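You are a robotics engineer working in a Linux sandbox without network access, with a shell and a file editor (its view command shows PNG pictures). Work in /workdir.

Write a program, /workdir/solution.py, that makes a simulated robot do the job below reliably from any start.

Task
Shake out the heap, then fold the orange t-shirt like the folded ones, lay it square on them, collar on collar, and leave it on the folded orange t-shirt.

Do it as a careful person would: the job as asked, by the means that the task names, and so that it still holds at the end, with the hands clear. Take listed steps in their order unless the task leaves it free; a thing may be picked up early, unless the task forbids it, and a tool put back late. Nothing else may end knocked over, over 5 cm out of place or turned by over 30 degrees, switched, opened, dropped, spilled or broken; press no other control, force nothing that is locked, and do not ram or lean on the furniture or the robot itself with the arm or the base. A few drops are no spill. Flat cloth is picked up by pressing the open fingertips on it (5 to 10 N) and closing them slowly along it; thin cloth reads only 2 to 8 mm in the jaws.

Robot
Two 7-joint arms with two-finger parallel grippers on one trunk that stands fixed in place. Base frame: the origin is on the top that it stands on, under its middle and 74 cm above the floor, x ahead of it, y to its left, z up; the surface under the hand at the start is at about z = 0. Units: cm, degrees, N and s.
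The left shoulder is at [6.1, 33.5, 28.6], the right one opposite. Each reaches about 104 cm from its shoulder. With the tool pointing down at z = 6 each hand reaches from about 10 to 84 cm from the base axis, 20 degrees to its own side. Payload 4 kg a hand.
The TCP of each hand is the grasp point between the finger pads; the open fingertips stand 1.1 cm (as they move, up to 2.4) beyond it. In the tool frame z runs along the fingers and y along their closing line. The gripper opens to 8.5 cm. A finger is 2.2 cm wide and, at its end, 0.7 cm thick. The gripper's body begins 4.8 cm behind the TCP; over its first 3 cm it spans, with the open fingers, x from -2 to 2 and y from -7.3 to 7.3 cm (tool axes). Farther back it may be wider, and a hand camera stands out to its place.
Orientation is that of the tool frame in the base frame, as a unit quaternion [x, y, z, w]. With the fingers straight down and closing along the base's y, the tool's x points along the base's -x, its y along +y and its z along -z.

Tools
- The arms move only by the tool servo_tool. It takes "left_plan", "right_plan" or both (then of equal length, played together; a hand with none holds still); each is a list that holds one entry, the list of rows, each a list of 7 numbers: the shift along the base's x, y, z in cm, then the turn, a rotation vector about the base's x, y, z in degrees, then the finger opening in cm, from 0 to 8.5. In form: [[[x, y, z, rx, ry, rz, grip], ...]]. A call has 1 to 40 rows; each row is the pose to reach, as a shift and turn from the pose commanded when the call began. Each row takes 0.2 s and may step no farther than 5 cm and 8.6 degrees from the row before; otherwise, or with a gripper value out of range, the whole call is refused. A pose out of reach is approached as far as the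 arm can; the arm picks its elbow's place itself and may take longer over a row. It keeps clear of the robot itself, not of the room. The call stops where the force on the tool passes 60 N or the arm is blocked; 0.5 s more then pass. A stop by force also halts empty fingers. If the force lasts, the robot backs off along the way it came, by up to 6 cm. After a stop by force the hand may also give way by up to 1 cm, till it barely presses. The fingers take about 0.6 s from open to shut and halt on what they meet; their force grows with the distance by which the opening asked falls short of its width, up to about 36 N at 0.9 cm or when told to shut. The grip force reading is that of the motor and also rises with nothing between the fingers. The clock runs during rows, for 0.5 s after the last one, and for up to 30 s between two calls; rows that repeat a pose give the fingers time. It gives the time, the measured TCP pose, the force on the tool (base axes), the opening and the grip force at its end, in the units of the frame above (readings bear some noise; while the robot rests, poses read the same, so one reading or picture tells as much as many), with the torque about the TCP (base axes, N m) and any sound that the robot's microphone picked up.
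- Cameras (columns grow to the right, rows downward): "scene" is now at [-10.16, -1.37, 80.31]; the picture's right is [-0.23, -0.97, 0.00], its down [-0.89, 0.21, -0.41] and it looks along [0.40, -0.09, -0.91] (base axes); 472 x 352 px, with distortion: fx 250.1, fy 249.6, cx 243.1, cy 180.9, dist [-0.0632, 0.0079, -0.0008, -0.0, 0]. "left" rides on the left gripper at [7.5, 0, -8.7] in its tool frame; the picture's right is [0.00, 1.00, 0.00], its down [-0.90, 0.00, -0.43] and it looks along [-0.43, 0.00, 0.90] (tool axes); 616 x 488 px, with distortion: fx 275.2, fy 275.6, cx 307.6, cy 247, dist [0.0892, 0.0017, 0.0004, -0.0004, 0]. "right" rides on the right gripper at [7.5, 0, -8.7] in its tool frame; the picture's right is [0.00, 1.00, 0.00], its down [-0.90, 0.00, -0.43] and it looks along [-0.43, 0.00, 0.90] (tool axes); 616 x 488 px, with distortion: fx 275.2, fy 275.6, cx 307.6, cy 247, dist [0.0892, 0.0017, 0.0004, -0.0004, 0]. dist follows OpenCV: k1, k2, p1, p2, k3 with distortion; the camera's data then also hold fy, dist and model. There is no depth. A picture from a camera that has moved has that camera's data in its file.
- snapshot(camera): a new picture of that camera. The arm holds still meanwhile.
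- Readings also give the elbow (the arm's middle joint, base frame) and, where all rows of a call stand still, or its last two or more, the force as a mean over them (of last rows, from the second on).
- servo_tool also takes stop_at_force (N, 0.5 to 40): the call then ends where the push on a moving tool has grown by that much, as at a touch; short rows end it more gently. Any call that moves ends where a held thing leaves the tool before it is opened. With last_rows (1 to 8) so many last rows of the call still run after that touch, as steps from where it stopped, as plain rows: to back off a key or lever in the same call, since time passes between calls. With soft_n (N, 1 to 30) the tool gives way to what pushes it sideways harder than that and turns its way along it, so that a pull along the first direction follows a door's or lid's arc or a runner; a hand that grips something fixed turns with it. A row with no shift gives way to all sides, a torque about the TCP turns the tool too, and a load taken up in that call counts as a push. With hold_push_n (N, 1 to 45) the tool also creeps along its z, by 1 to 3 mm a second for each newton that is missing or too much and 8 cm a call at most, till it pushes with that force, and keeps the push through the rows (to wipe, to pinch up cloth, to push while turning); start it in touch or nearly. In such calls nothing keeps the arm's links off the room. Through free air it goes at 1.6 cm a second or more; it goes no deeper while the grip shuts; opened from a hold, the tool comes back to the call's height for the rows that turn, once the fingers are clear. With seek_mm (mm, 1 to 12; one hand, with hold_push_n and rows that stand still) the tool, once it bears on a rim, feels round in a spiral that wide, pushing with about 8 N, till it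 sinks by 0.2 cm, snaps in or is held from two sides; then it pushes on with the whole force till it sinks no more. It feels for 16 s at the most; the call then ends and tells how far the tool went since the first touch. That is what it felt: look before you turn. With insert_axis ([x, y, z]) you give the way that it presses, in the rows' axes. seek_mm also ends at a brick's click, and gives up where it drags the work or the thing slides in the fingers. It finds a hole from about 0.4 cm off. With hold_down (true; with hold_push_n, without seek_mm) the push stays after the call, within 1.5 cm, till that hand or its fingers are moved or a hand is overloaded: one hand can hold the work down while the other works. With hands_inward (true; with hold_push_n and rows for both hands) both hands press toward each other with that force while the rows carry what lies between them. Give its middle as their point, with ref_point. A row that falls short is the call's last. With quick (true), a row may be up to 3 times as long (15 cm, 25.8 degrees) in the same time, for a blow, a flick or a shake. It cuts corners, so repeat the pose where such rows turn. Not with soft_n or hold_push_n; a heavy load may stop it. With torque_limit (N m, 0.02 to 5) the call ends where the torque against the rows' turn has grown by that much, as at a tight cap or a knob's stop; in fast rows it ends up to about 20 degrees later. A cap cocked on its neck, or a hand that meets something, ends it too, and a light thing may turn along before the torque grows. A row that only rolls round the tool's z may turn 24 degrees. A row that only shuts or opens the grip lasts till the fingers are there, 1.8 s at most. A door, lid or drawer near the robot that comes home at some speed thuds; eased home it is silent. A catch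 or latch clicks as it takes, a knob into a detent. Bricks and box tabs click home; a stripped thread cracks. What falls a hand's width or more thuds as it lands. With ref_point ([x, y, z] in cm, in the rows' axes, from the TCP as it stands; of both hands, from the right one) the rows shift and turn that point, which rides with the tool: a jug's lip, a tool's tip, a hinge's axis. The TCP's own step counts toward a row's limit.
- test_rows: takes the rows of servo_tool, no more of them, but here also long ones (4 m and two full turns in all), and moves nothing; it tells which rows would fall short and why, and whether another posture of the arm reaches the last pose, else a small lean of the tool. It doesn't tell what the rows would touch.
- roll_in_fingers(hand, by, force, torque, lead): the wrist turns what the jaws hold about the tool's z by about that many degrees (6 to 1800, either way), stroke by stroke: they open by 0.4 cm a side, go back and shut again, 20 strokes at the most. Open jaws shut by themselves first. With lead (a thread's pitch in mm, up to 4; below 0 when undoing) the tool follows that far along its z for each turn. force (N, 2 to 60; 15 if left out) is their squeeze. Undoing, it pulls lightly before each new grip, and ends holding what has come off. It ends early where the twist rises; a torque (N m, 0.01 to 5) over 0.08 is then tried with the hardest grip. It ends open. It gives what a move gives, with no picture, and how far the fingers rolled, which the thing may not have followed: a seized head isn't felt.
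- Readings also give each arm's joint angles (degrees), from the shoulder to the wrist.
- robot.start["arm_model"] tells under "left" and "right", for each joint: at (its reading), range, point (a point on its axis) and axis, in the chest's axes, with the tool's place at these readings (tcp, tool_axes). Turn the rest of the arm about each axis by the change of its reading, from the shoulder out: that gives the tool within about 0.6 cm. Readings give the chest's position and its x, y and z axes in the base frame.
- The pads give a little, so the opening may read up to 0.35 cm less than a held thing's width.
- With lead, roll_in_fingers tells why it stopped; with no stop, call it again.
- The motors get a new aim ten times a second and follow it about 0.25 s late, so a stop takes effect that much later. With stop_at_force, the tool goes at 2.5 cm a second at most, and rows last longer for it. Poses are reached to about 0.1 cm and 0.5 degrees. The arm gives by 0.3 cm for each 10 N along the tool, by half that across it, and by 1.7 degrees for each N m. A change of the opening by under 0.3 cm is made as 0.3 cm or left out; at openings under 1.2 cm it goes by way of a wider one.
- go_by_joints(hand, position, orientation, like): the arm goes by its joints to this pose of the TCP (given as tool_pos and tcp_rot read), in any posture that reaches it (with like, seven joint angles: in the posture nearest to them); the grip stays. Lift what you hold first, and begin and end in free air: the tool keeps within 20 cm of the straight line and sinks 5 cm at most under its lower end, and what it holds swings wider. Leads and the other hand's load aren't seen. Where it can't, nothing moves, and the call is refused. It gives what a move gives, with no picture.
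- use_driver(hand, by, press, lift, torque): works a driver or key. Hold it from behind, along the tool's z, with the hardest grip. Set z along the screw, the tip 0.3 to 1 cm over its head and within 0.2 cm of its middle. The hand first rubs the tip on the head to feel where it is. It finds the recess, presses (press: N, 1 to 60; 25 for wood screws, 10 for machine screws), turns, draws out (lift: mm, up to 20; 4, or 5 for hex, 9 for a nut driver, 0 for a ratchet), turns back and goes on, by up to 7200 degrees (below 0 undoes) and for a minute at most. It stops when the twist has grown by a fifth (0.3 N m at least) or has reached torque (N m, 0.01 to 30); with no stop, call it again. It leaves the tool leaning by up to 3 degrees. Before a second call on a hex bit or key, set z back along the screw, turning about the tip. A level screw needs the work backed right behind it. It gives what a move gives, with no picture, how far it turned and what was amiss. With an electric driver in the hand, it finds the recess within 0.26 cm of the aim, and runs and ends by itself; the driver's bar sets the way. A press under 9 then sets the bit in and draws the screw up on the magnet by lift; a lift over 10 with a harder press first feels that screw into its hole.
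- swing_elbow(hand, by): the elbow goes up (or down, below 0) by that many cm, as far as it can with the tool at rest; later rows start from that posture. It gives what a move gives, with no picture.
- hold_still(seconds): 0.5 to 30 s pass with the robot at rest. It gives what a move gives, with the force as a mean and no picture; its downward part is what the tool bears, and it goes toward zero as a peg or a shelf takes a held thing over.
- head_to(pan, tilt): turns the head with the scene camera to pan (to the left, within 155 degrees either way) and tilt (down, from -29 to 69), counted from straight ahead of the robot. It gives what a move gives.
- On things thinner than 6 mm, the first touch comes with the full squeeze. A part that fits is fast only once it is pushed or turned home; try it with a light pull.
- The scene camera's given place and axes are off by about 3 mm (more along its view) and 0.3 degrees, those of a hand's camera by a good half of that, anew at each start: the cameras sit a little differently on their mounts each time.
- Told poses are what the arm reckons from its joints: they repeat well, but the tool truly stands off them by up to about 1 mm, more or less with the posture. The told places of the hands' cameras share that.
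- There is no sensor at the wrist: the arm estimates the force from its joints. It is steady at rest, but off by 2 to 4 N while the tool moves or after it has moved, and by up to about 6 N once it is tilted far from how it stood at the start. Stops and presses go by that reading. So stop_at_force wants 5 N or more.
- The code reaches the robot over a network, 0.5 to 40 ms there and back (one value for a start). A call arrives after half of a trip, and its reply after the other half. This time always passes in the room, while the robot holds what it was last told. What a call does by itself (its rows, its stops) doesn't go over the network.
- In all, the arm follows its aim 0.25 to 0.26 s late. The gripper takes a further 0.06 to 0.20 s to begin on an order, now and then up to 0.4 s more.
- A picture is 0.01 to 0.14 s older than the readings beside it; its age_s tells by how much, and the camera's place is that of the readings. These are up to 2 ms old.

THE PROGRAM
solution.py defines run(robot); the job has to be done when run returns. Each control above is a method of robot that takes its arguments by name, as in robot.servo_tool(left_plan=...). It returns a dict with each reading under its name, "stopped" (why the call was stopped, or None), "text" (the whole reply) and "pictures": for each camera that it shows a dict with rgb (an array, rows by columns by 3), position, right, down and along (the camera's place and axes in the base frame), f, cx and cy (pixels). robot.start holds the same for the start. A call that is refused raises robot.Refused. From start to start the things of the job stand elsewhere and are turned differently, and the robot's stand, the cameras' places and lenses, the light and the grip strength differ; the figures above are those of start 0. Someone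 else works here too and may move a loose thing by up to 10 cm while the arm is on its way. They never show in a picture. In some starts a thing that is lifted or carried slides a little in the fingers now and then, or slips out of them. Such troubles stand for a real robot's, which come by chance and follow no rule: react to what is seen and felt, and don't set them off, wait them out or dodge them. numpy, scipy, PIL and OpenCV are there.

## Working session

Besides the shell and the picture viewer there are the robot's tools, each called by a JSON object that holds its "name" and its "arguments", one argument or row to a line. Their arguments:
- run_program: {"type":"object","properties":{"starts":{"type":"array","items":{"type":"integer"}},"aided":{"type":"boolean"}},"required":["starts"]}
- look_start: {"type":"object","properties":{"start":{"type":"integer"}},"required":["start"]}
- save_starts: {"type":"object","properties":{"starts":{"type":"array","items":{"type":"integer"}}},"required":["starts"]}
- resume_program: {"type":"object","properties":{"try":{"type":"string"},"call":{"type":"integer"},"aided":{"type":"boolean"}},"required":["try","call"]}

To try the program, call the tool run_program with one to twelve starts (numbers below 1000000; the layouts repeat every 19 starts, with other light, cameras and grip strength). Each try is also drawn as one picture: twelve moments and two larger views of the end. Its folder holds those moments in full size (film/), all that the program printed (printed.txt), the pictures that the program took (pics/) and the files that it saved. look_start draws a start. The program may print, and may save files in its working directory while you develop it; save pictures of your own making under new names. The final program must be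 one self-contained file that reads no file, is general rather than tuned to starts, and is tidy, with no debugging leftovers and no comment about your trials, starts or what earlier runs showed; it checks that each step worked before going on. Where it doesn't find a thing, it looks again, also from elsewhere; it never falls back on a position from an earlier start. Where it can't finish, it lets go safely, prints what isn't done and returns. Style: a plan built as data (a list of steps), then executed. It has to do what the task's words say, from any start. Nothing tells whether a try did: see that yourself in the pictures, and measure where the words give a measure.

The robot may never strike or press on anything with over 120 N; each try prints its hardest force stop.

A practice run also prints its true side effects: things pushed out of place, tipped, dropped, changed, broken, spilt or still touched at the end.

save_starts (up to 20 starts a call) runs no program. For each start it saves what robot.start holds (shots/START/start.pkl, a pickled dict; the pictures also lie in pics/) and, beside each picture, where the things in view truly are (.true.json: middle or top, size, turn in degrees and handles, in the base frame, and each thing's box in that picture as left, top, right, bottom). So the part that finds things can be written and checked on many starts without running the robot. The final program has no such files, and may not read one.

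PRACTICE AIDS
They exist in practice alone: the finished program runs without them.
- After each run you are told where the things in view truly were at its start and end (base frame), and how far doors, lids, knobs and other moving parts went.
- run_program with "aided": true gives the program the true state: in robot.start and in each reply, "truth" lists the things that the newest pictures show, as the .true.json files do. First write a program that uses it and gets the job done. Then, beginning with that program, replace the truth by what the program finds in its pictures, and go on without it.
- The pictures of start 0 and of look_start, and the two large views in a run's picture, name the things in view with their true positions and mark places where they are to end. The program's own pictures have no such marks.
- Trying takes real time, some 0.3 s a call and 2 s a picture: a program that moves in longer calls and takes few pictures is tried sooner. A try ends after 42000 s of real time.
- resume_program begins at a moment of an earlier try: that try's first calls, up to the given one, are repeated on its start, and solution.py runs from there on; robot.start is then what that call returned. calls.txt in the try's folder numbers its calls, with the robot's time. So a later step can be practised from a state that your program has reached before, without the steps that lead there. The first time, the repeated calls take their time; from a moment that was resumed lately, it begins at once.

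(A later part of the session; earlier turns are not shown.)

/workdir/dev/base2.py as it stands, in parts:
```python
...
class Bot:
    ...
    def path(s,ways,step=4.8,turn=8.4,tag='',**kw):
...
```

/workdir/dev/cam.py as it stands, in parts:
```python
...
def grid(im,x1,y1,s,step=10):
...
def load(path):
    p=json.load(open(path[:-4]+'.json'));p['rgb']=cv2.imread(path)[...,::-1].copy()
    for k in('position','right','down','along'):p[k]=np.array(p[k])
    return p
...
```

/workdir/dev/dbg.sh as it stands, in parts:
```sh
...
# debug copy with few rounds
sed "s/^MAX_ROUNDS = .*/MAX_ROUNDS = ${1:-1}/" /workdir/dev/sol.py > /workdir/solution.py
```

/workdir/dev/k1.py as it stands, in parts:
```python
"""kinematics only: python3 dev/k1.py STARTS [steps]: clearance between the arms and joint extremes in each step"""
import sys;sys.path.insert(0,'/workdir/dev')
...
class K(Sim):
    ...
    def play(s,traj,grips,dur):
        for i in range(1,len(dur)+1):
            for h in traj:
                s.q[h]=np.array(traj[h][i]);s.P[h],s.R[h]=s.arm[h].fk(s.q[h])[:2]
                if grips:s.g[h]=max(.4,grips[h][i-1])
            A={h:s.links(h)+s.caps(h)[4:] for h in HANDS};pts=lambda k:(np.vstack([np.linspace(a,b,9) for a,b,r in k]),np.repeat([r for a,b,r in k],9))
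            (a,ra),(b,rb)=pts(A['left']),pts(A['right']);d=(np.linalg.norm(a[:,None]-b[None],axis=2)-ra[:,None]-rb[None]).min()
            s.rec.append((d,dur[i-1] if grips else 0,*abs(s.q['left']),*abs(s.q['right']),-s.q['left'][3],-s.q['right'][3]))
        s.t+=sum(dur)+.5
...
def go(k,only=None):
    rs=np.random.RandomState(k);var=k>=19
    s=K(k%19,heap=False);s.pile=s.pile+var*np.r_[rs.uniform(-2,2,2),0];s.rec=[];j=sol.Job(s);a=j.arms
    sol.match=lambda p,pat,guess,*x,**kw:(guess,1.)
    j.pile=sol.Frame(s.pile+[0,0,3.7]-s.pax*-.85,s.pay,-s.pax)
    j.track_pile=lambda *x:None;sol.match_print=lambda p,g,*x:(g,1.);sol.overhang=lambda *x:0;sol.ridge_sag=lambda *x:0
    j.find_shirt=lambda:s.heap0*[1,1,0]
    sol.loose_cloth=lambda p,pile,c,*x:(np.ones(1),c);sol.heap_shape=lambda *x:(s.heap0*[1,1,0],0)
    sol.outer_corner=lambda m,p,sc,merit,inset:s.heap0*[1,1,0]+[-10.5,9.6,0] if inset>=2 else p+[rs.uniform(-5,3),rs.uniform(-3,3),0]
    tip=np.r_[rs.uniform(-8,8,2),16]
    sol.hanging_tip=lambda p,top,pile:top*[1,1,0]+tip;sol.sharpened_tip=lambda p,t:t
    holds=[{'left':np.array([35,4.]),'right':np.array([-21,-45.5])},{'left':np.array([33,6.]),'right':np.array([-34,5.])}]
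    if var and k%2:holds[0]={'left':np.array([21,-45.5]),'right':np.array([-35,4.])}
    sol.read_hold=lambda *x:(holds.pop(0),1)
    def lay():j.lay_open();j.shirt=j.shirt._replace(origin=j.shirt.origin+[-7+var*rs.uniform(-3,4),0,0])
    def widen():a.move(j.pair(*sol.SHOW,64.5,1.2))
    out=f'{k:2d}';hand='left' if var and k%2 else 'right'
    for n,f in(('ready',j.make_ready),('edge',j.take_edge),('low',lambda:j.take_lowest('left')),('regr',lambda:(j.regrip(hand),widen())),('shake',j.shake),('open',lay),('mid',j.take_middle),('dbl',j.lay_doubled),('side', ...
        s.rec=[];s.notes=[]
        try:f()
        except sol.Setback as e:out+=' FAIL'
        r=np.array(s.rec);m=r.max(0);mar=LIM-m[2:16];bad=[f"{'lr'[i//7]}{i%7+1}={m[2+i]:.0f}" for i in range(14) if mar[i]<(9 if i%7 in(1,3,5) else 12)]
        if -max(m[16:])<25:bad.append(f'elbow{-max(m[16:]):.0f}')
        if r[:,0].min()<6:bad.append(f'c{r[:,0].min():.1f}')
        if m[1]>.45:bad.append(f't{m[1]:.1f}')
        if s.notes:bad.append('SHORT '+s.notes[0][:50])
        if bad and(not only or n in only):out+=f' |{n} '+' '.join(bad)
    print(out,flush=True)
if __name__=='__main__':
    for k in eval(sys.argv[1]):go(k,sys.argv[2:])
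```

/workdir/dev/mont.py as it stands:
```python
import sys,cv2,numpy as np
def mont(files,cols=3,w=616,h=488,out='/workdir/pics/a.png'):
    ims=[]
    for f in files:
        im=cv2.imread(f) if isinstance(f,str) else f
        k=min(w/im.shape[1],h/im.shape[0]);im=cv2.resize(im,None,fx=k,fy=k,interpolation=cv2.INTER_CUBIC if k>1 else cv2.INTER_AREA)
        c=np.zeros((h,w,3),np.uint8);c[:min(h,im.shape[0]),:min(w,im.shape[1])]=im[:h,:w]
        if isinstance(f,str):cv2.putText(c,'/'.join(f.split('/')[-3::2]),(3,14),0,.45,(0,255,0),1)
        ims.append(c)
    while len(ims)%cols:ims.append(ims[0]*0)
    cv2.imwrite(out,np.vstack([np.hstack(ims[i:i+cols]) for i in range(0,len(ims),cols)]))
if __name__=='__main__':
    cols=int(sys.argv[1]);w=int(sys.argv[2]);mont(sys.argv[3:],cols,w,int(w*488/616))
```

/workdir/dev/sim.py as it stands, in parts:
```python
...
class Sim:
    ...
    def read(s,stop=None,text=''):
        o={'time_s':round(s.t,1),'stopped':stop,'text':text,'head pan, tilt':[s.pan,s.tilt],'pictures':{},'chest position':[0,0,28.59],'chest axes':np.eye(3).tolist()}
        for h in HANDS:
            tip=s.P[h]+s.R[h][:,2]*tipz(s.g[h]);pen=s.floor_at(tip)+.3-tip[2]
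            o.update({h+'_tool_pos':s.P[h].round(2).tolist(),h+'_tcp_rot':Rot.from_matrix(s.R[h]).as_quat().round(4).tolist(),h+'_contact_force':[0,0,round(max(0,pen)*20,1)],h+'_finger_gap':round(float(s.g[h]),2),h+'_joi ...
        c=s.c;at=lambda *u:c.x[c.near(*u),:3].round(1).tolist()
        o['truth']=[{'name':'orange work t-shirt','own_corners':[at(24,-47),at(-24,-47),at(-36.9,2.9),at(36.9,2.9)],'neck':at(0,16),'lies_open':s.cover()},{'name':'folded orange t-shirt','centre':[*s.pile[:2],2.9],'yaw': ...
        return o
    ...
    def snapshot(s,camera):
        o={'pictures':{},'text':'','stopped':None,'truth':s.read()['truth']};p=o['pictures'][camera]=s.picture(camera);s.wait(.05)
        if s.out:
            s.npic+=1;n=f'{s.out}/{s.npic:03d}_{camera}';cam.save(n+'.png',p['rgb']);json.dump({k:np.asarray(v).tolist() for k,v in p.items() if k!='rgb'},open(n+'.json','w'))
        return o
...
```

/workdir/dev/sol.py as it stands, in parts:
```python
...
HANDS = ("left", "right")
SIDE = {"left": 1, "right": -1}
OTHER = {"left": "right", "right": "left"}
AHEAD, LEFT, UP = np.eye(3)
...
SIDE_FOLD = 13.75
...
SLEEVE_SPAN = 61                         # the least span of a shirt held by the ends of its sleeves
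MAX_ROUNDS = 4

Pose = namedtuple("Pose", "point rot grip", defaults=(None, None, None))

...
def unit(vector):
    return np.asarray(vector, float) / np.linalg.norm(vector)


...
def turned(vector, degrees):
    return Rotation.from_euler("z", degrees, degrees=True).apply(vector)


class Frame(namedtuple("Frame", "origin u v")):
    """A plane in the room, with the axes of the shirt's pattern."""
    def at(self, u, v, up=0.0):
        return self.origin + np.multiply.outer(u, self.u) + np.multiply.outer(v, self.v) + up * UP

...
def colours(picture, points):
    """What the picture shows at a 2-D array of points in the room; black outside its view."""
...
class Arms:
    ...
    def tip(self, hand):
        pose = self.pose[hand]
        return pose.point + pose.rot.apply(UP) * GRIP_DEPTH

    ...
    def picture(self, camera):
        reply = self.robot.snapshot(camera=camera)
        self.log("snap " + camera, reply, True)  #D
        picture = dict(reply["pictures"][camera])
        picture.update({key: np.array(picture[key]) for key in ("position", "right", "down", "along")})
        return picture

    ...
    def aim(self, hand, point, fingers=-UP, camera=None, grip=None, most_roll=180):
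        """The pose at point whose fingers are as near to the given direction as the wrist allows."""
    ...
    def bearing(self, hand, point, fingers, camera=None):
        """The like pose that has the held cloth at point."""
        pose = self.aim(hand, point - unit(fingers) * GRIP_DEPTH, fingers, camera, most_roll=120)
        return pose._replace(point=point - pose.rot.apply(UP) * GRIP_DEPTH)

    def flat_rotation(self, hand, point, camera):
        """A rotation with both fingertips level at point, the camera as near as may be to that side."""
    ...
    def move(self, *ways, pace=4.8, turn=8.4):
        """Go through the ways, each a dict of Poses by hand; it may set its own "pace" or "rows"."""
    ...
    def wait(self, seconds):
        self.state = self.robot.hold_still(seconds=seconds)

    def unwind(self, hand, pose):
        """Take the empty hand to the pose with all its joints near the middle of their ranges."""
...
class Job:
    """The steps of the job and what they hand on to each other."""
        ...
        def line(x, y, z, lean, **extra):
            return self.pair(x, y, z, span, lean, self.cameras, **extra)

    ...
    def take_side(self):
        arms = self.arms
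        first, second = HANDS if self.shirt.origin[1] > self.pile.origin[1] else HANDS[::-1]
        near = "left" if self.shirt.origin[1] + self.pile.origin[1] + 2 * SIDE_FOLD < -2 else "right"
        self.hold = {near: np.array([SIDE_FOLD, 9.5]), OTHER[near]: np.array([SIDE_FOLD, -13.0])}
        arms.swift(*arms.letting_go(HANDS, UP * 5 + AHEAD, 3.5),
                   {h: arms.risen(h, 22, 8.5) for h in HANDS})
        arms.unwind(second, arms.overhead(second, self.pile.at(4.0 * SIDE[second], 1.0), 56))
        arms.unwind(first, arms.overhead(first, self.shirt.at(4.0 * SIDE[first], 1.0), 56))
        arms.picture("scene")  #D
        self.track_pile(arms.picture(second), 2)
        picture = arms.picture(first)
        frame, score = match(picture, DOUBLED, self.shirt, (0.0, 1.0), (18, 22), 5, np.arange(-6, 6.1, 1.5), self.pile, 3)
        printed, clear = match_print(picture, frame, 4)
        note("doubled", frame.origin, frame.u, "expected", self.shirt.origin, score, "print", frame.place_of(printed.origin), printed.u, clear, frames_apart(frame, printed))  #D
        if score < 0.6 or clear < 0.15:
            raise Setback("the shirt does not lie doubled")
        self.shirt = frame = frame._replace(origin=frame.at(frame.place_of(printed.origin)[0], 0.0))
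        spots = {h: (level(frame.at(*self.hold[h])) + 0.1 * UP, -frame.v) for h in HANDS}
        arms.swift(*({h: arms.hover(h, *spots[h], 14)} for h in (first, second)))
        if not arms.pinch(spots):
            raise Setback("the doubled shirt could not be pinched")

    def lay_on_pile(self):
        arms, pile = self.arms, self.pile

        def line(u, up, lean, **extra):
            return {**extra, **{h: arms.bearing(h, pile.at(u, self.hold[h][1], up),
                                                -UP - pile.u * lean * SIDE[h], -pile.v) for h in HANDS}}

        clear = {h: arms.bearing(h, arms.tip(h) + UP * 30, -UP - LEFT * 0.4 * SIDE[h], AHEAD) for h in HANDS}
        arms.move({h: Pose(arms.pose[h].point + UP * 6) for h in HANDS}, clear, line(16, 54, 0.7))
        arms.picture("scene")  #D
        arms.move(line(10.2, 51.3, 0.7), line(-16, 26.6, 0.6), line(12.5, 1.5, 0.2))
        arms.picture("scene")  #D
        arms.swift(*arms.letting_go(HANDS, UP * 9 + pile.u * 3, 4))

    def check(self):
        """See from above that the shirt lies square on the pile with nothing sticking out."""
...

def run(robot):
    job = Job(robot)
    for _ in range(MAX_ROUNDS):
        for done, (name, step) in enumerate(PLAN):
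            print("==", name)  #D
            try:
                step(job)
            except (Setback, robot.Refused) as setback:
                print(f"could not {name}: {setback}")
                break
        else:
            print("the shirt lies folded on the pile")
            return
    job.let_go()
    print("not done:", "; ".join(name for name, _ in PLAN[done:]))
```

View /workdir/pics/a.png

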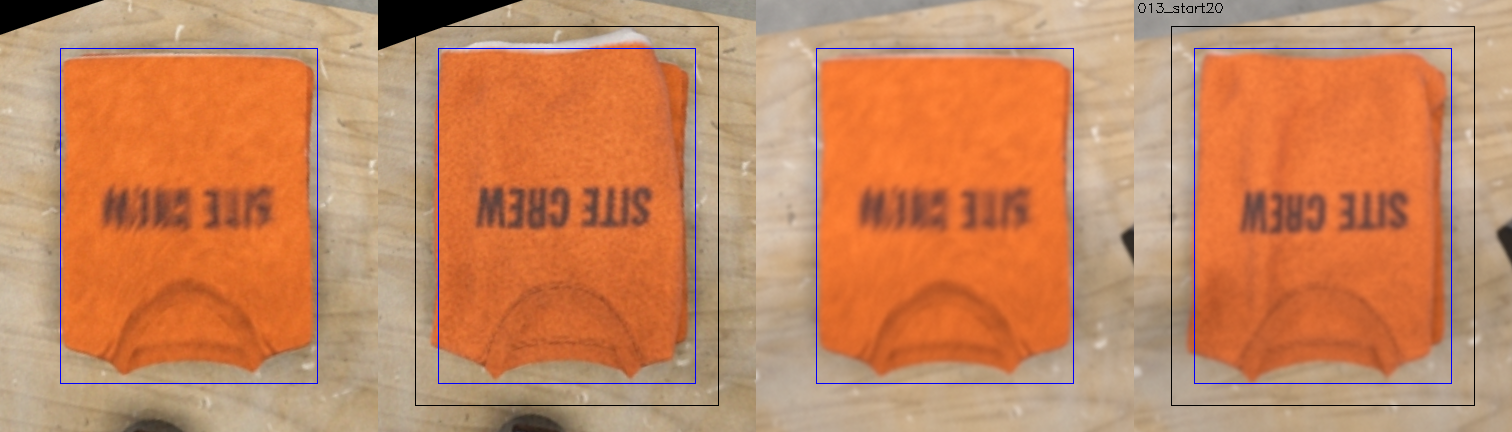

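```bash
cd /workdir; ls runs/013_start35 runs/013_start35/pics runs/013_start35/film | tr '\n' ' '; python3 - <<'E'
import json
for t in json.load(open('/workdir/shots/16/pics/000_scene.true.json'))['things']:print(t)
E
grep -A12 "== lay it down doubled" runs/013_start35/printed.txt | cut -c1-170
```

```text
runs/013_start35: calls.txt film film.png pics printed.txt solution.py  runs/013_start35/film: 00_0s.png 01_17s.png 02_27s.png 03_39s.png 04_52s.png 05_63s.png 06_68s.png 07_87s.png 08_115s.png 09_126s.png 10_132s.png 11_142s.png  runs/013_start35/pics: 000_left.json 000_left.png 000_right.json 000_right.png 000_scene.json 000_scene.png 006_scene.json 006_scene.png 009_right.json 009_right.png 011_left.json 011_left.png 012_right.json 012_right.png 013_scene.json 013_scene.png 016_left.json 016_left.png 019_left.json 019_left.png 029_right.json 029_right.png 030_scene.json 030_scene.png 033_right.json 033_right.png 036_right.json 036_right.png 037_scene.json 037_scene.png 043_scene.json 043_scene.png 049_right.json 049_right.png 058_scene.json 058_scene.png 061_scene.json 061_scene.png 064_scene.json 064_scene.png 073_scene.json 073_scene.png 074_left.json 074_left.png 075_right.json 075_right.png 089_scene.json 089_scene.png 090_left.json 090_left.png 091_right.json 091_right.png 101_scene.json 101_scene.png 105_scene.json 105_scene.png 112_right.json 112_right.png 113_scene.json 113_scene.png {'name': 'pile', 'top': [28.8, 1.1, 3.5], 'size': [28.0, 36.0], 'yaw': 99.0}
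{'name': 'orange work t-shirt', 'centre': [13.6, 60.9, 4.4], 'corners': [[2.1, 72.1, 0.7], [1.2, 56.5, 0.2], [18.5, 52.3, 6.2], [23.4, 66.8, 0.3]], 'top_z': 14.5, 'own_corners': [[16.1, 70.0, 0.4], [15.0, 59.2, 0.2], [4.4, 72.9, 1.2], [21.6, 65.2, 0.1]], 'lies_open': 0.12, 'neck': [6.7, 51.6, 0.4], 'box': [126, 118, 175, 184]}
{'name': 'folded orange t-shirt', 'centre': [29.1, 1.0, 2.9], 'size': [28.6, 37.2, 2.0], 'yaw': 100.0, 'tilt': 0, 'foot_top_z': [2.0, 3.9], 'box': [270, 157, 377, 273]}
{'name': 'folded orange t-shirt', 'centre': [28.9, -0.2, 0.9], 'size': [28.6, 37.2, 2.0], 'yaw': 98.0, 'tilt': 0, 'foot_top_z': [-0.4, 2.2], 'box': [311, 191, 378, 272]}
== lay it down doubled
[1584s sim 98.5] 40 rows  
   l [51.6, -12.9, 7.9] F[0.7, -0.4, 0.3] gap 0.37 q[26, 66, -21, 46, -8, 76, -116] 
   r [51.6, -55.9, 4.3] F[0.4, -1.0, -0.7] gap 0.37 q[130, -72, 122, 63, 49, 93, 90]
== take it along one side
[1639s sim 101.9] 8 rows  
   l [51.5, -12.9, 21.8] F[1.0, -1.3, -2.1] gap 8.47 q[40, 39, -9, 70, 7, 55, -131] 
   r [51.6, -55.9, 22.0] F[0.2, 0.4, -0.3] gap 8.51 q[104, -46, 96, 102, 61, 66, 72]
[1652s sim 108.4] joints  
   l [22.9, 7.6, 46.1] F[1.3, -0.4, -1.6] gap 8.47 q[30, -7, -26, 85, 2, 93, -30] 
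   r [51.6, -55.9, 22.0] F[0.1, 0.4, -0.3] gap 8.51 q[104, -46, 96, 102, 61, 66, 72]
[1665s sim 114.5] joints  
   l [22.9, 7.6, 46.1] F[1.3, -0.4, -1.6] gap 8.47 q[30, -7, -26, 85, 2, 93, -30] 
```

```bash
cd /workdir; python3 dev/mont.py 3 620 $(for k in 35 20; do ls runs/013_start$k/pics/*scene.png | tail -4 | sed -n '2p;3p'; ls runs/013_start$k/pics/*right.png | tail -1; done)
```

```text
(no output)
```

View /workdir/pics/a.png

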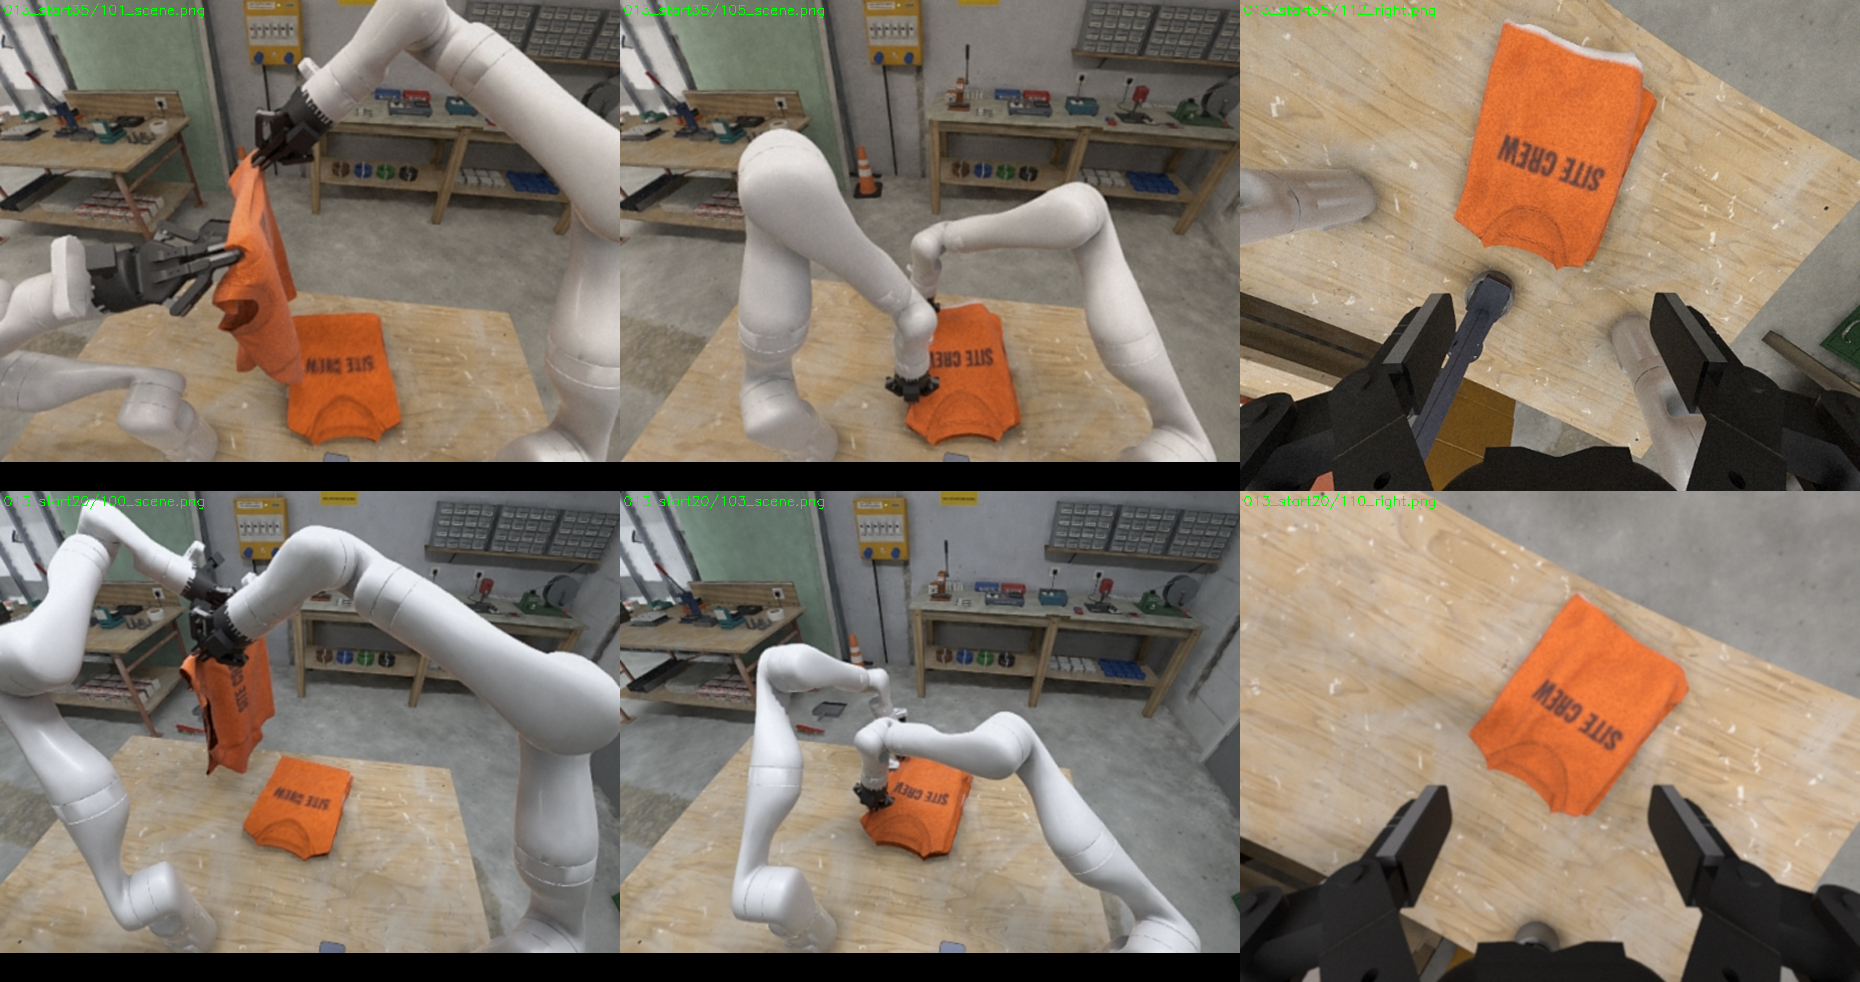

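```bash
cd /workdir; cat > dev/dbl.py <<'E'
"""top views of the doubled shirt"""
import sys,glob,re;sys.path.insert(0,'/workdir/dev')
import cam,sol,mont,numpy as np,cv2
ims=[];S=7
for run in sys.argv[1:]:
    t=open(f'/workdir/runs/{run}/printed.txt').read();m=re.findall(r'doubled (\[.*?\]) (\[.*?\])',t)[-1];o,u=map(lambda x:np.array(eval(x)),m)
    fr=sol.Frame(o,u,sol.turned(u,90));fs=[f for f in sorted(glob.glob(f'/workdir/runs/{run}/pics/*.png')) if 'scene' not in f]
    p=cam.load(fs[-2]);im=sol.colours(p,fr.grid(np.arange(40,-32,-1/S),np.arange(-24,24,1/S))).astype(np.uint8)[...,::-1].copy()
    P=lambda u,v:(int((40-u)*S),int((v+24)*S))
    cv2.rectangle(im,P(13.75,-17.3),P(-13.75,19),(255,0,0),1)
    for v in(9.5,-13):cv2.circle(im,P(13.75,v),4,(0,255,0),1)
    cv2.putText(im,run,(3,12),0,.45,(0,0,0),1);ims.append(im)
mont.mont(ims,min(3,len(ims)),72*S,48*S)
E
python3 dev/dbl.py 012_start23 013_start35 013_start20
```

```text
(no output)
```

View /workdir/pics/a.png

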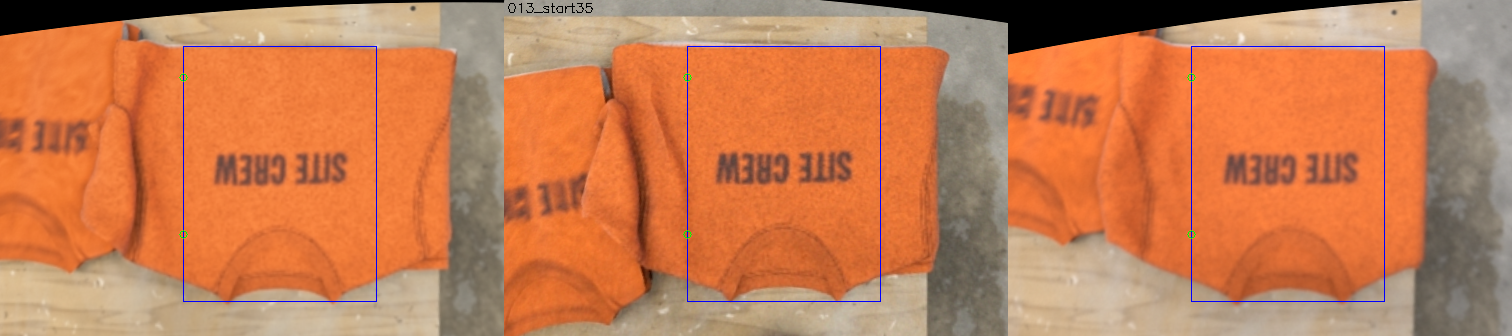

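```bash
cd /workdir; python3 - <<'E'
s=open('dev/sol.py').read()
s=s.replace("""        arms.move({h: Pose(arms.pose[h].point + UP * 6) for h in HANDS}, clear, line(16, 54, 0.7))
        arms.picture("scene")  #D
        arms.move(line(10.2, 51.3, 0.7), line(-16, 26.6, 0.6), line(12.5, 1.5, 0.2))""","""        arms.move({h: Pose(arms.pose[h].point + UP * 6) for h in HANDS}, clear, line(9.4, 53, 0.7))
        arms.wait(1.5)
        arms.picture("scene")  #D
        arms.move(line(-17.6, 26, 0.6), line(12.2, 1.5, 0.2))""")
s=s.replace("2 * SIDE_FOLD < -2 else","2 * SIDE_FOLD < NEAR else")
s=s.replace("MAX_ROUNDS = 4\n","MAX_ROUNDS = 4\nNEAR=-2\n")
open('dev/sol.py','w').write(s)
s=open('dev/k1.py').read()
s=s.replace(",-s.q['left'][3],-s.q['right'][3]))",",-s.q['left'][3],-s.q['right'][3]));s.tilt_=max(getattr(s,'tilt_',0),*[np.degrees(np.arcsin(abs(s.R[h][0,2]))) for h in HANDS])")
s=s.replace("        s.rec=[];s.notes=[]\n        try:f()","        s.rec=[];s.notes=[];s.tilt_=0\n        try:f()")
s=s.replace("        if s.notes:bad","        if n=='pile':bad.append(f\"xtilt{s.tilt_:.0f} near {min(j.hold,key=lambda h:-j.hold[h][1])} sum {j.shirt.origin[1]+j.pile.origin[1]+27.5:.0f}\")\n        if s.notes:bad")
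s=s.replace("if __name__=='__main__':","if __name__=='__main__':\n    sol.NEAR=float(os.environ.get('NEAR',-2))")
open('dev/k1.py','w').write(s)
E
(NEAR=-99 python3 dev/k1.py "range(19)" side pile > /tmp/k1.txt 2>&1 &  NEAR=99 python3 dev/k1.py "range(19)" side pile > /tmp/k2.txt 2>&1; wait); paste -d'\n' /tmp/k1.txt /tmp/k2.txt | cut -c1-150; grep -n "" runs/013_start20/calls.txt | sed -n 88,104p
```

```text
 0 |pile r4=140 xtilt54 near right sum -25
 0 |pile xtilt21 near left sum -25
 1 |pile xtilt20 near right sum 21
 1 |pile xtilt28 near left sum 21
 2 |side c-1.6 |pile c2.0 xtilt12 near right sum -6
 2 |side c5.7 |pile xtilt15 near left sum -6
 3 |pile r1=175 r4=140 xtilt41 near right sum -3
 3 |pile xtilt13 near left sum -3
 4 |pile xtilt14 near right sum 10
 4 |pile xtilt27 near left sum 10
 5 |pile r4=140 xtilt53 near right sum -25
 5 |pile c5.9 xtilt21 near left sum -25
 6 |pile xtilt24 near right sum 6
 6 |side l4=137 |pile xtilt17 near left sum 6
 7 |side r4=137 c5.1 |pile xtilt14 near right sum 1
 7 |pile xtilt13 near left sum 1
 8 |pile r4=140 xtilt45 near right sum -2
 8 |pile xtilt12 near left sum -2
 9 |pile xtilt12 near right sum 12
 9 |pile l4=141 xtilt45 near left sum 12
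10 |side r4=137 c4.6 |pile xtilt12 near right sum -1
10 |pile xtilt10 near left sum -1
11 |pile xtilt20 near right sum 0
11 |pile xtilt21 near left sum 0
12 |pile xtilt38 near right sum -13
12 |pile xtilt20 near left sum -13
13 |side r4=138 c-6.3 |pile r4=136 c-1.9 xtilt20 near right sum -14
13 |side c4.4 |pile c5.1 xtilt17 near left sum -14
14 |pile r4=141 xtilt54 near right sum -16
14 |pile xtilt17 near left sum -16
15 |pile xtilt26 near right sum -1
15 |pile xtilt22 near left sum -1
16 |side c-2.3 |pile c2.4 xtilt16 near right sum -6
16 |side c5.6 |pile c5.7 xtilt7 near left sum -6
17 |pile r4=140 xtilt52 near right sum -15
17 |pile xtilt19 near left sum -15
18 |pile xtilt18 near right sum 0
18 |pile xtilt14 near left sum 0
88:88 134.2 s servo_tool
89:89 134.2 s snapshot
90:90 134.2 s test_rows
91:91 137.9 s servo_tool
92:92 137.9 s test_rows
93:93 141.4 s servo_tool
94:94 145.1 s go_by_joints
95:95 145.2 s snapshot
96:96 145.2 s snapshot
```

```bash
cd /workdir; python3 - <<'E'
s=open('dev/sol.py').read()
s=s.replace("2 * SIDE_FOLD < NEAR else","2 * SIDE_FOLD < -2 else").replace("NEAR=-2\n","")
s=s.replace("""        def line(u, up, lean, **extra):
            return {**extra, **{h: arms.bearing(h, pile.at(u, self.hold[h][1], up),
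                                                -UP - pile.u * lean * SIDE[h], -pile.v) for h in HANDS}}
""","""        def line(u, up, lean, taut=0.975):
            return {h: arms.bearing(h, pile.at(u, self.hold[h][1] * taut, up), -UP - pile.u * lean * SIDE[h], -pile.v)
                    for h in HANDS}
""")
s=s.replace("line(12.2, 1.5, 0.2))","line(12.2, 1.5, 0.2, 1))")
s=s.replace("""        clear = {h: arms.bearing(h, arms.tip(h) + UP * 30, -UP - LEFT * 0.4 * SIDE[h], AHEAD) for h in HANDS}
""","""        clear = {h: arms.bearing(h, self.shirt.at(*self.hold[h] * (1, 0.975), 30), -UP - LEFT * 0.4 * SIDE[h], AHEAD)
                 for h in HANDS}
""")
open('dev/sol.py','w').write(s)
E
cat > dev/res.sh <<'E'
#!/bin/bash
# res.sh RUN : solution.py that resumes RUN just after the pinch of take_side
python3 - $1 <<'P'
import sys,re
t=open(f'/workdir/runs/{sys.argv[1]}/printed.txt').read()
o,yaw=re.findall(r'pile (\[.*?\]) (\S+)',t)[1];d,u=re.findall(r'doubled (\[.*?\]) (\[.*?\])',t)[-1]
s=open('/workdir/dev/sol.py').read()
s=s[:s.index('def run(robot)')]+f'''
def run(robot):
    job = Job(robot); a = job.arms
    u = turned(LEFT, {yaw}); job.pile = Frame(np.array({o}), u, turned(u, 90))
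    u = unit({u}); job.shirt = Frame(np.array({d}), u, turned(u, 90))
    near = min(HANDS, key=lambda h: a.pose[h].point[0])
    job.hold = {{near: np.array([SIDE_FOLD, 9.5]), OTHER[near]: np.array([SIDE_FOLD, -13.0])}}
    a.pose = {{h: a.pose[h]._replace(grip=0) for h in HANDS}}; a.holding = set(HANDS)
    job.lay_on_pile()
    try: job.check()
    except Setback as e: print(e)
    print([t for t in a.state.get("truth") or [] if "work" in t["name"]])
'''
open('/workdir/solution.py','w').write(s)
P
E
chmod +x dev/res.sh; dev/res.sh 013_start35; sed -n 78,92p runs/013_start35/calls.txt
```

```text
78 114.6 s snapshot
79 114.8 s test_rows
80 117.6 s servo_tool
81 117.6 s test_rows
82 118.9 s servo_tool
83 118.9 s test_rows
84 120.7 s servo_tool
85 120.8 s test_rows
86 125.7 s servo_tool
87 125.7 s snapshot
88 125.7 s test_rows
89 132.4 s servo_tool
90 132.4 s snapshot
91 132.4 s test_rows
92 135.2 s servo_tool
```

{"name": "resume_program", "arguments": {
  "try": "013_start35",
  "call": 84,
  "aided": true
}}

```text
start 35: the program ran to its end; ended at 141 s after 14 calls; force stops 0; side effects: none; picture: runs/014_start35/film.png
truly, at the start (base frame, cm): pile top [28.8, 1.1, 3.5], turned 99.0 degrees; orange work t-shirt middle [13.6, 60.9, 4.4], its own corners (two of the hem, then the upper outer ends) [[16.1, 70.0, 0.4], [15.0, 59.2, 0.2], [4.4, 72.9, 1.2], [21.6, 65.2, 0.1]], the middle of its top edge [6.7, 51.6, 0.4], 12% lying open; folded orange t-shirt middle [29.1, 1.0, 2.9], turned 100.0 degrees; folded orange t-shirt middle [28.9, -0.2, 0.9], turned 98.0 degrees
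truly, at the end (base frame, cm): pile top [28.8, 1.1, 3.5], turned 99.0 degrees; orange work t-shirt middle [32.1, 1.5, 5.3], its own corners (two of the hem, then the upper outer ends) [[21.0, 1.9, 4.1], [18.7, 2.7, 4.1], [27.4, -5.1, 4.7], [26.3, 7.6, 4.0]], the middle of its top edge [13.0, -1.7, 4.1], 28% lying open
[125s sim 124.5] 16 rows  
   l [18.7, 10.4, 57.7] F[1.8, -0.9, -3.7] gap 0.52 q[12, -23, -5, 83, -33, 100, -39] 
   r [40.6, 11.5, 57.9] F[-0.8, -2.6, -0.8] gap 0.41 q[14, 23, -41, 46, -13, 84, -38]
[173s sim ] snap scene  T [[19.6, 13.8, 17.9], [17.8, 9.6, 46.7], [25.1, 11.7, 37.1], [26.1, 5.3, 8.0]] [12.1, 7.7, 43.2] 0.1
[338s sim 130.5] 17 rows  
   l [18.6, 11.6, 7.0] F[1.7, -6.1, 11.5] gap 0.55 q[30, 27, -31, 136, 20, 26, -86] 
   r [40.7, 15.2, 7.2] F[-0.7, -5.1, 8.8] gap 0.41 q[40, 49, -17, 81, 7, 44, -46]
[343s sim ] snap scene  T [[21.0, 2.0, 4.2], [18.7, 2.9, 4.1], [27.4, -5.0, 4.9], [26.3, 7.6, 4.0]] [13.1, -1.7, 4.1] 0.28
[556s sim 133.9] 5 rows  
   l [18.0, 14.8, 15.6] F[2.1, 0.5, -0.7] gap 4.03 q[12, 10, -43, 133, 3, 45, -67] 
   r [40.0, 18.2, 15.9] F[0.3, -0.3, -0.7] gap 4.0 q[43, 44, -18, 71, 5, 58, -48]
[564s sim 137.0] 8 rows  
   l [41.9, 42.3, 41.4] F[-0.5, -0.7, -1.6] gap 8.51 q[-16, -7, 4, 97, -7, 70, 4] 
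   r [42.0, -42.0, 41.7] F[-0.3, 0.6, -0.9] gap 8.47 q[-3, -8, 14, 97, -5, 70, 1]
[572s sim 140.5] joints  
   l [41.9, 42.2, 41.4] F[-0.9, -1.4, -2.6] gap 8.51 q[-16, -8, 4, 98, -7, 69, 3] 
   r [23.8, -1.6, 48.1] F[1.3, -0.1, -0.5] gap 8.47 q[36, 3, -31, 73, 8, 96, -38]
[574s sim ] snap right  T [[21.0, 1.9, 4.1], [18.7, 2.7, 4.1], [27.4, -5.1, 4.7], [26.3, 7.6, 4.0]] [13.0, -1.7, 4.1] 0.28
[575s sim ] snap scene  T [[21.0, 1.9, 4.1], [18.7, 2.7, 4.1], [27.4, -5.1, 4.7], [26.3, 7.6, 4.0]] [13.0, -1.7, 4.1] 0.28
check [-0.0, 0.25] [-0.17, 0.98, 0.0] [-0.17, 0.98, 0.0] 0.3 0.25 [np.float64(0.0), np.float64(0.0), np.float64(0.0), np.float64(0.0)]
[{'name': 'orange work t-shirt', 'centre': [32.1, 1.5, 5.3], 'corners': [[45.1, 16.8, 5.6], [12.6, 12.7, 4.7], [16.4, -14.5, 5.3], [48.2, -7.2, 6.2]], 'top_z': 8.8, 'own_corners': [[21.0, 1.9, 4.1], [18.7, 2.7, 4.1], [27.4, -5.1, 4.7], [26.3, 7.6, 4.0]], 'lies_open': 0.28, 'neck': [13.0, -1.7, 4.1]}]
```

```bash
cd /workdir; python3 dev/meas.py 013_start35 014_start35
```

```text
013_start35 along -17.9..19.1 across -13.4..15.1 | far [18.3 18.2 17.1] left [14.8 14.8 14.4] right [-13.4 -12.9 -13.4]
  before along -17.4..17.8 across -13.8..14.2 | far [17.7 17.8 17.6] left [14.2 14.  14. ] right [-13.8 -13.2 -13.8]
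014_start35 along -18.0..18.8 across -13.4..14.6 | far [18.1 17.8 18.7] left [14.3 14.4 14. ] right [-13.4 -13.2 -13.4]
  before along -18.4..19.3 across -13.8..15.0 | far [18.7 18.2 19.1] left [14.7 14.8 14.3] right [-13.8 -13.6 -13.8]
{'name': 'folded orange t-shirt', 'centre': [29.1, 1.0, 2.9], 'size': [28.6, 37.2, 2.0], 'yaw': 100.0, 'tilt': 0, 'foot_top_z': [2.0, 3.9], 'box': [270, 157, 377, 273]}
```

View /workdir/pics/a.png

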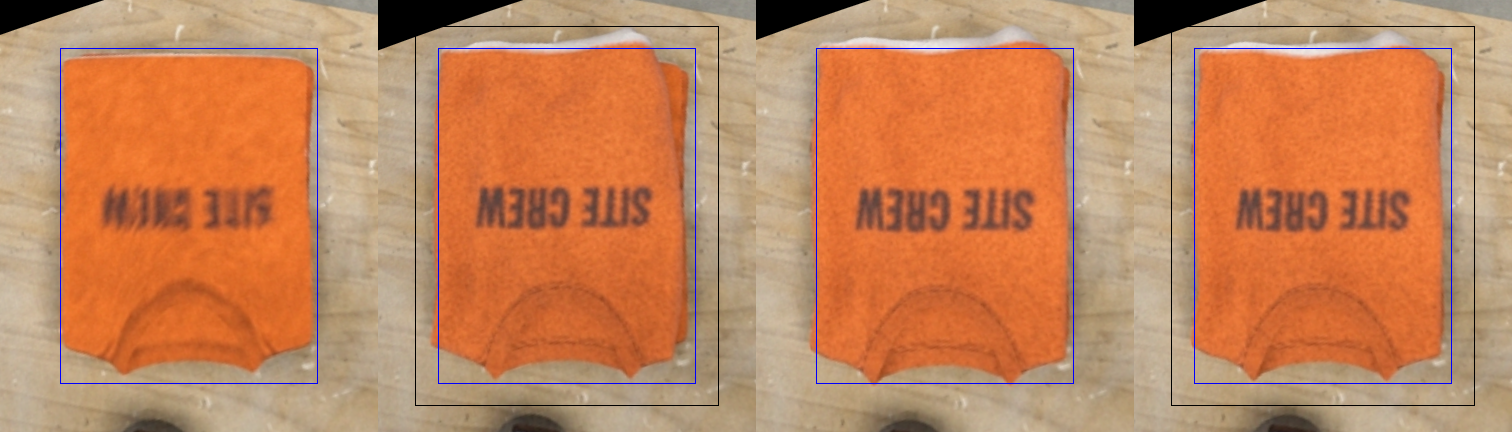

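```bash
cd /workdir; cat > solution_tail.txt <<'E'
def run(robot):
    job = Job(robot); a = job.arms
    u = turned(LEFT, 10.0); pile = job.pile = Frame(np.array([29.85, 1.33, 3.7]), u, turned(u, 90))
    def tz(tag):
        r = robot.snapshot(camera="scene"); print(tag, [{k: t[k] for k in ("centre", "corners", "top_z")} for t in r["truth"] if "work" in t["name"]], flush=True)
    def low():
        p = pile.at(-42.0, -12.0, 11)
        a.unwind("right", a.aim("right", p, pile.u - 0.1 * UP, pile.u, 8.5)); a.picture("right")
    tz("start"); low()
    for uu, vv in ((-10.0, -14.5), (10.0, -14.5)):
        p = pile.at(uu, vv)
        rot = a.flat_rotation("right", p, -pile.v)
        at = lambda z: {"right": Pose(p + UP * z - rot.apply([0, 0, 2.0]), rot, 4.0)}
        a.unwind("right", at(14)["right"]); a.move(at(14), at(6), {**at(1.8), "pace": 1.5}); a.move(at(14)); tz("pat")
    low()
E
python3 - <<'E'
s=open('/workdir/dev/sol.py').read();open('/workdir/solution.py','w').write(s[:s.index('def run(robot)')]+open('/workdir/solution_tail.txt').read())
E
rm solution_tail.txt; tail -5 runs/014_start35/calls.txt
```

```text
94 133.9 s test_rows
95 137.0 s servo_tool
96 140.5 s go_by_joints
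97 140.5 s snapshot
98 140.6 s snapshot
```

{"name": "resume_program", "arguments": {
  "try": "014_start35",
  "call": 96,
  "aided": true
}}

```text
start 35: the program ran to its end; ended at 175 s after 17 calls; force stops 0; side effects: none; picture: runs/015_start35/film.png
truly, at the start (base frame, cm): pile top [28.8, 1.1, 3.5], turned 99.0 degrees; orange work t-shirt middle [13.6, 60.9, 4.4], its own corners (two of the hem, then the upper outer ends) [[16.1, 70.0, 0.4], [15.0, 59.2, 0.2], [4.4, 72.9, 1.2], [21.6, 65.2, 0.1]], the middle of its top edge [6.7, 51.6, 0.4], 12% lying open; folded orange t-shirt middle [29.1, 1.0, 2.9], turned 100.0 degrees; folded orange t-shirt middle [28.9, -0.2, 0.9], turned 98.0 degrees
truly, at the end (base frame, cm): pile top [28.8, 1.1, 3.5], turned 99.0 degrees; orange work t-shirt middle [32.1, 1.5, 5.2], its own corners (two of the hem, then the upper outer ends) [[21.0, 1.9, 4.1], [18.7, 2.7, 4.1], [27.5, -5.1, 4.7], [26.3, 7.6, 4.0]], the middle of its top edge [13.0, -1.7, 4.1], 28% lying open
start [{'centre': [32.1, 1.5, 5.3], 'corners': [[45.1, 16.8, 5.6], [12.6, 12.7, 4.7], [16.4, -14.5, 5.3], [48.2, -7.2, 6.2]], 'top_z': 8.8}]
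[20s sim 149.7] joints  
   l [41.9, 42.2, 41.4] F[-1.0, -1.3, -2.5] gap 8.51 q[-16, -8, 4, 98, -7, 69, 3] 
   r [49.0, -38.0, 14.6] F[-1.6, -2.8, 0.0] gap 8.47 q[103, -98, 98, 85, 15, 77, 98]
[22s sim ] snap right  T [[21.0, 1.9, 4.1], [18.7, 2.7, 4.1], [27.4, -5.1, 4.7], [26.3, 7.6, 4.0]] [13.0, -1.7, 4.1] 0.28
[38s sim 158.2] joints  
   l [41.9, 42.2, 41.4] F[-1.0, -1.3, -2.5] gap 8.51 q[-16, -8, 4, 98, -7, 69, 3] 
   r [45.9, -6.0, 19.8] F[-0.3, 0.4, -1.4] gap 8.47 q[30, 29, -7, 89, 4, 62, -27]
[58s sim 159.9] 6 rows  
   l [41.9, 42.2, 41.4] F[-1.0, -1.3, -2.5] gap 8.51 q[-16, -8, 4, 98, -7, 69, 3] 
   r [45.8, -5.9, 7.5] F[0.5, 0.0, 3.2] gap 4.07 q[30, 39, -6, 97, 5, 43, -28]
[83s sim 161.0] 3 rows  
   l [41.9, 42.2, 41.4] F[-1.0, -1.3, -2.5] gap 8.51 q[-16, -8, 4, 98, -7, 69, 3] 
   r [45.8, -5.9, 19.7] F[-0.4, 0.0, -1.6] gap 4.03 q[30, 29, -7, 89, 3, 62, -27]
pat [{'centre': [32.1, 1.5, 5.2], 'corners': [[45.1, 16.8, 5.6], [12.6, 12.6, 4.8], [16.4, -14.6, 5.2], [48.3, -7.5, 6.6]], 'top_z': 8.3}]
[92s sim 162.9] joints  
   l [41.9, 42.2, 41.4] F[-1.0, -1.3, -2.6] gap 8.51 q[-16, -8, 4, 98, -7, 69, 3] 
   r [42.4, 13.8, 19.7] F[-0.4, -0.8, -0.7] gap 4.03 q[47, 44, -11, 62, 8, 75, -47]
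[106s sim 164.7] 6 rows  
   l [41.9, 42.2, 41.4] F[-1.0, -1.3, -2.6] gap 8.51 q[-16, -8, 4, 98, -7, 69, 3] 
   r [42.4, 13.6, 7.6] F[-0.1, -0.3, 0.7] gap 4.03 q[47, 51, -9, 71, 9, 58, -48]
[124s sim 165.8] 3 rows  
   l [41.9, 42.2, 41.4] F[-1.0, -1.3, -2.5] gap 8.51 q[-16, -8, 4, 98, -7, 69, 3] 
   r [42.3, 13.6, 19.8] F[-0.7, -0.6, -1.7] gap 4.03 q[47, 44, -10, 62, 7, 74, -46]
pat [{'centre': [32.1, 1.5, 5.2], 'corners': [[45.1, 17.1, 5.2], [12.5, 12.6, 4.7], [16.4, -14.6, 5.2], [48.3, -7.5, 6.6]], 'top_z': 8.3}]
[140s sim 174.6] joints  
   l [41.9, 42.2, 41.4] F[-1.0, -1.3, -2.5] gap 8.51 q[-16, -8, 4, 98, -7, 69, 3] 
   r [49.0, -37.9, 14.7] F[-0.3, -3.4, 0.2] gap 4.03 q[103, -97, 97, 85, 15, 77, 98]
[141s sim ] snap right  T [[21.0, 1.9, 4.1], [18.7, 2.7, 4.1], [27.5, -5.1, 4.7], [26.3, 7.6, 4.0]] [13.0, -1.7, 4.1] 0.28
```

```bash
cd /workdir; python3 - <<'E'
import cv2,glob,numpy as np
fs=[f for f in sorted(glob.glob('runs/015_start35/pics/*right.png'))][-2:];print(fs)
cv2.imwrite('pics/a.png',np.vstack([cv2.resize(cv2.imread(f)[60:260,100:560],None,fx=2,fy=2) for f in fs]))
E
```

```text
['runs/015_start35/pics/121_right.png', 'runs/015_start35/pics/137_right.png']
```

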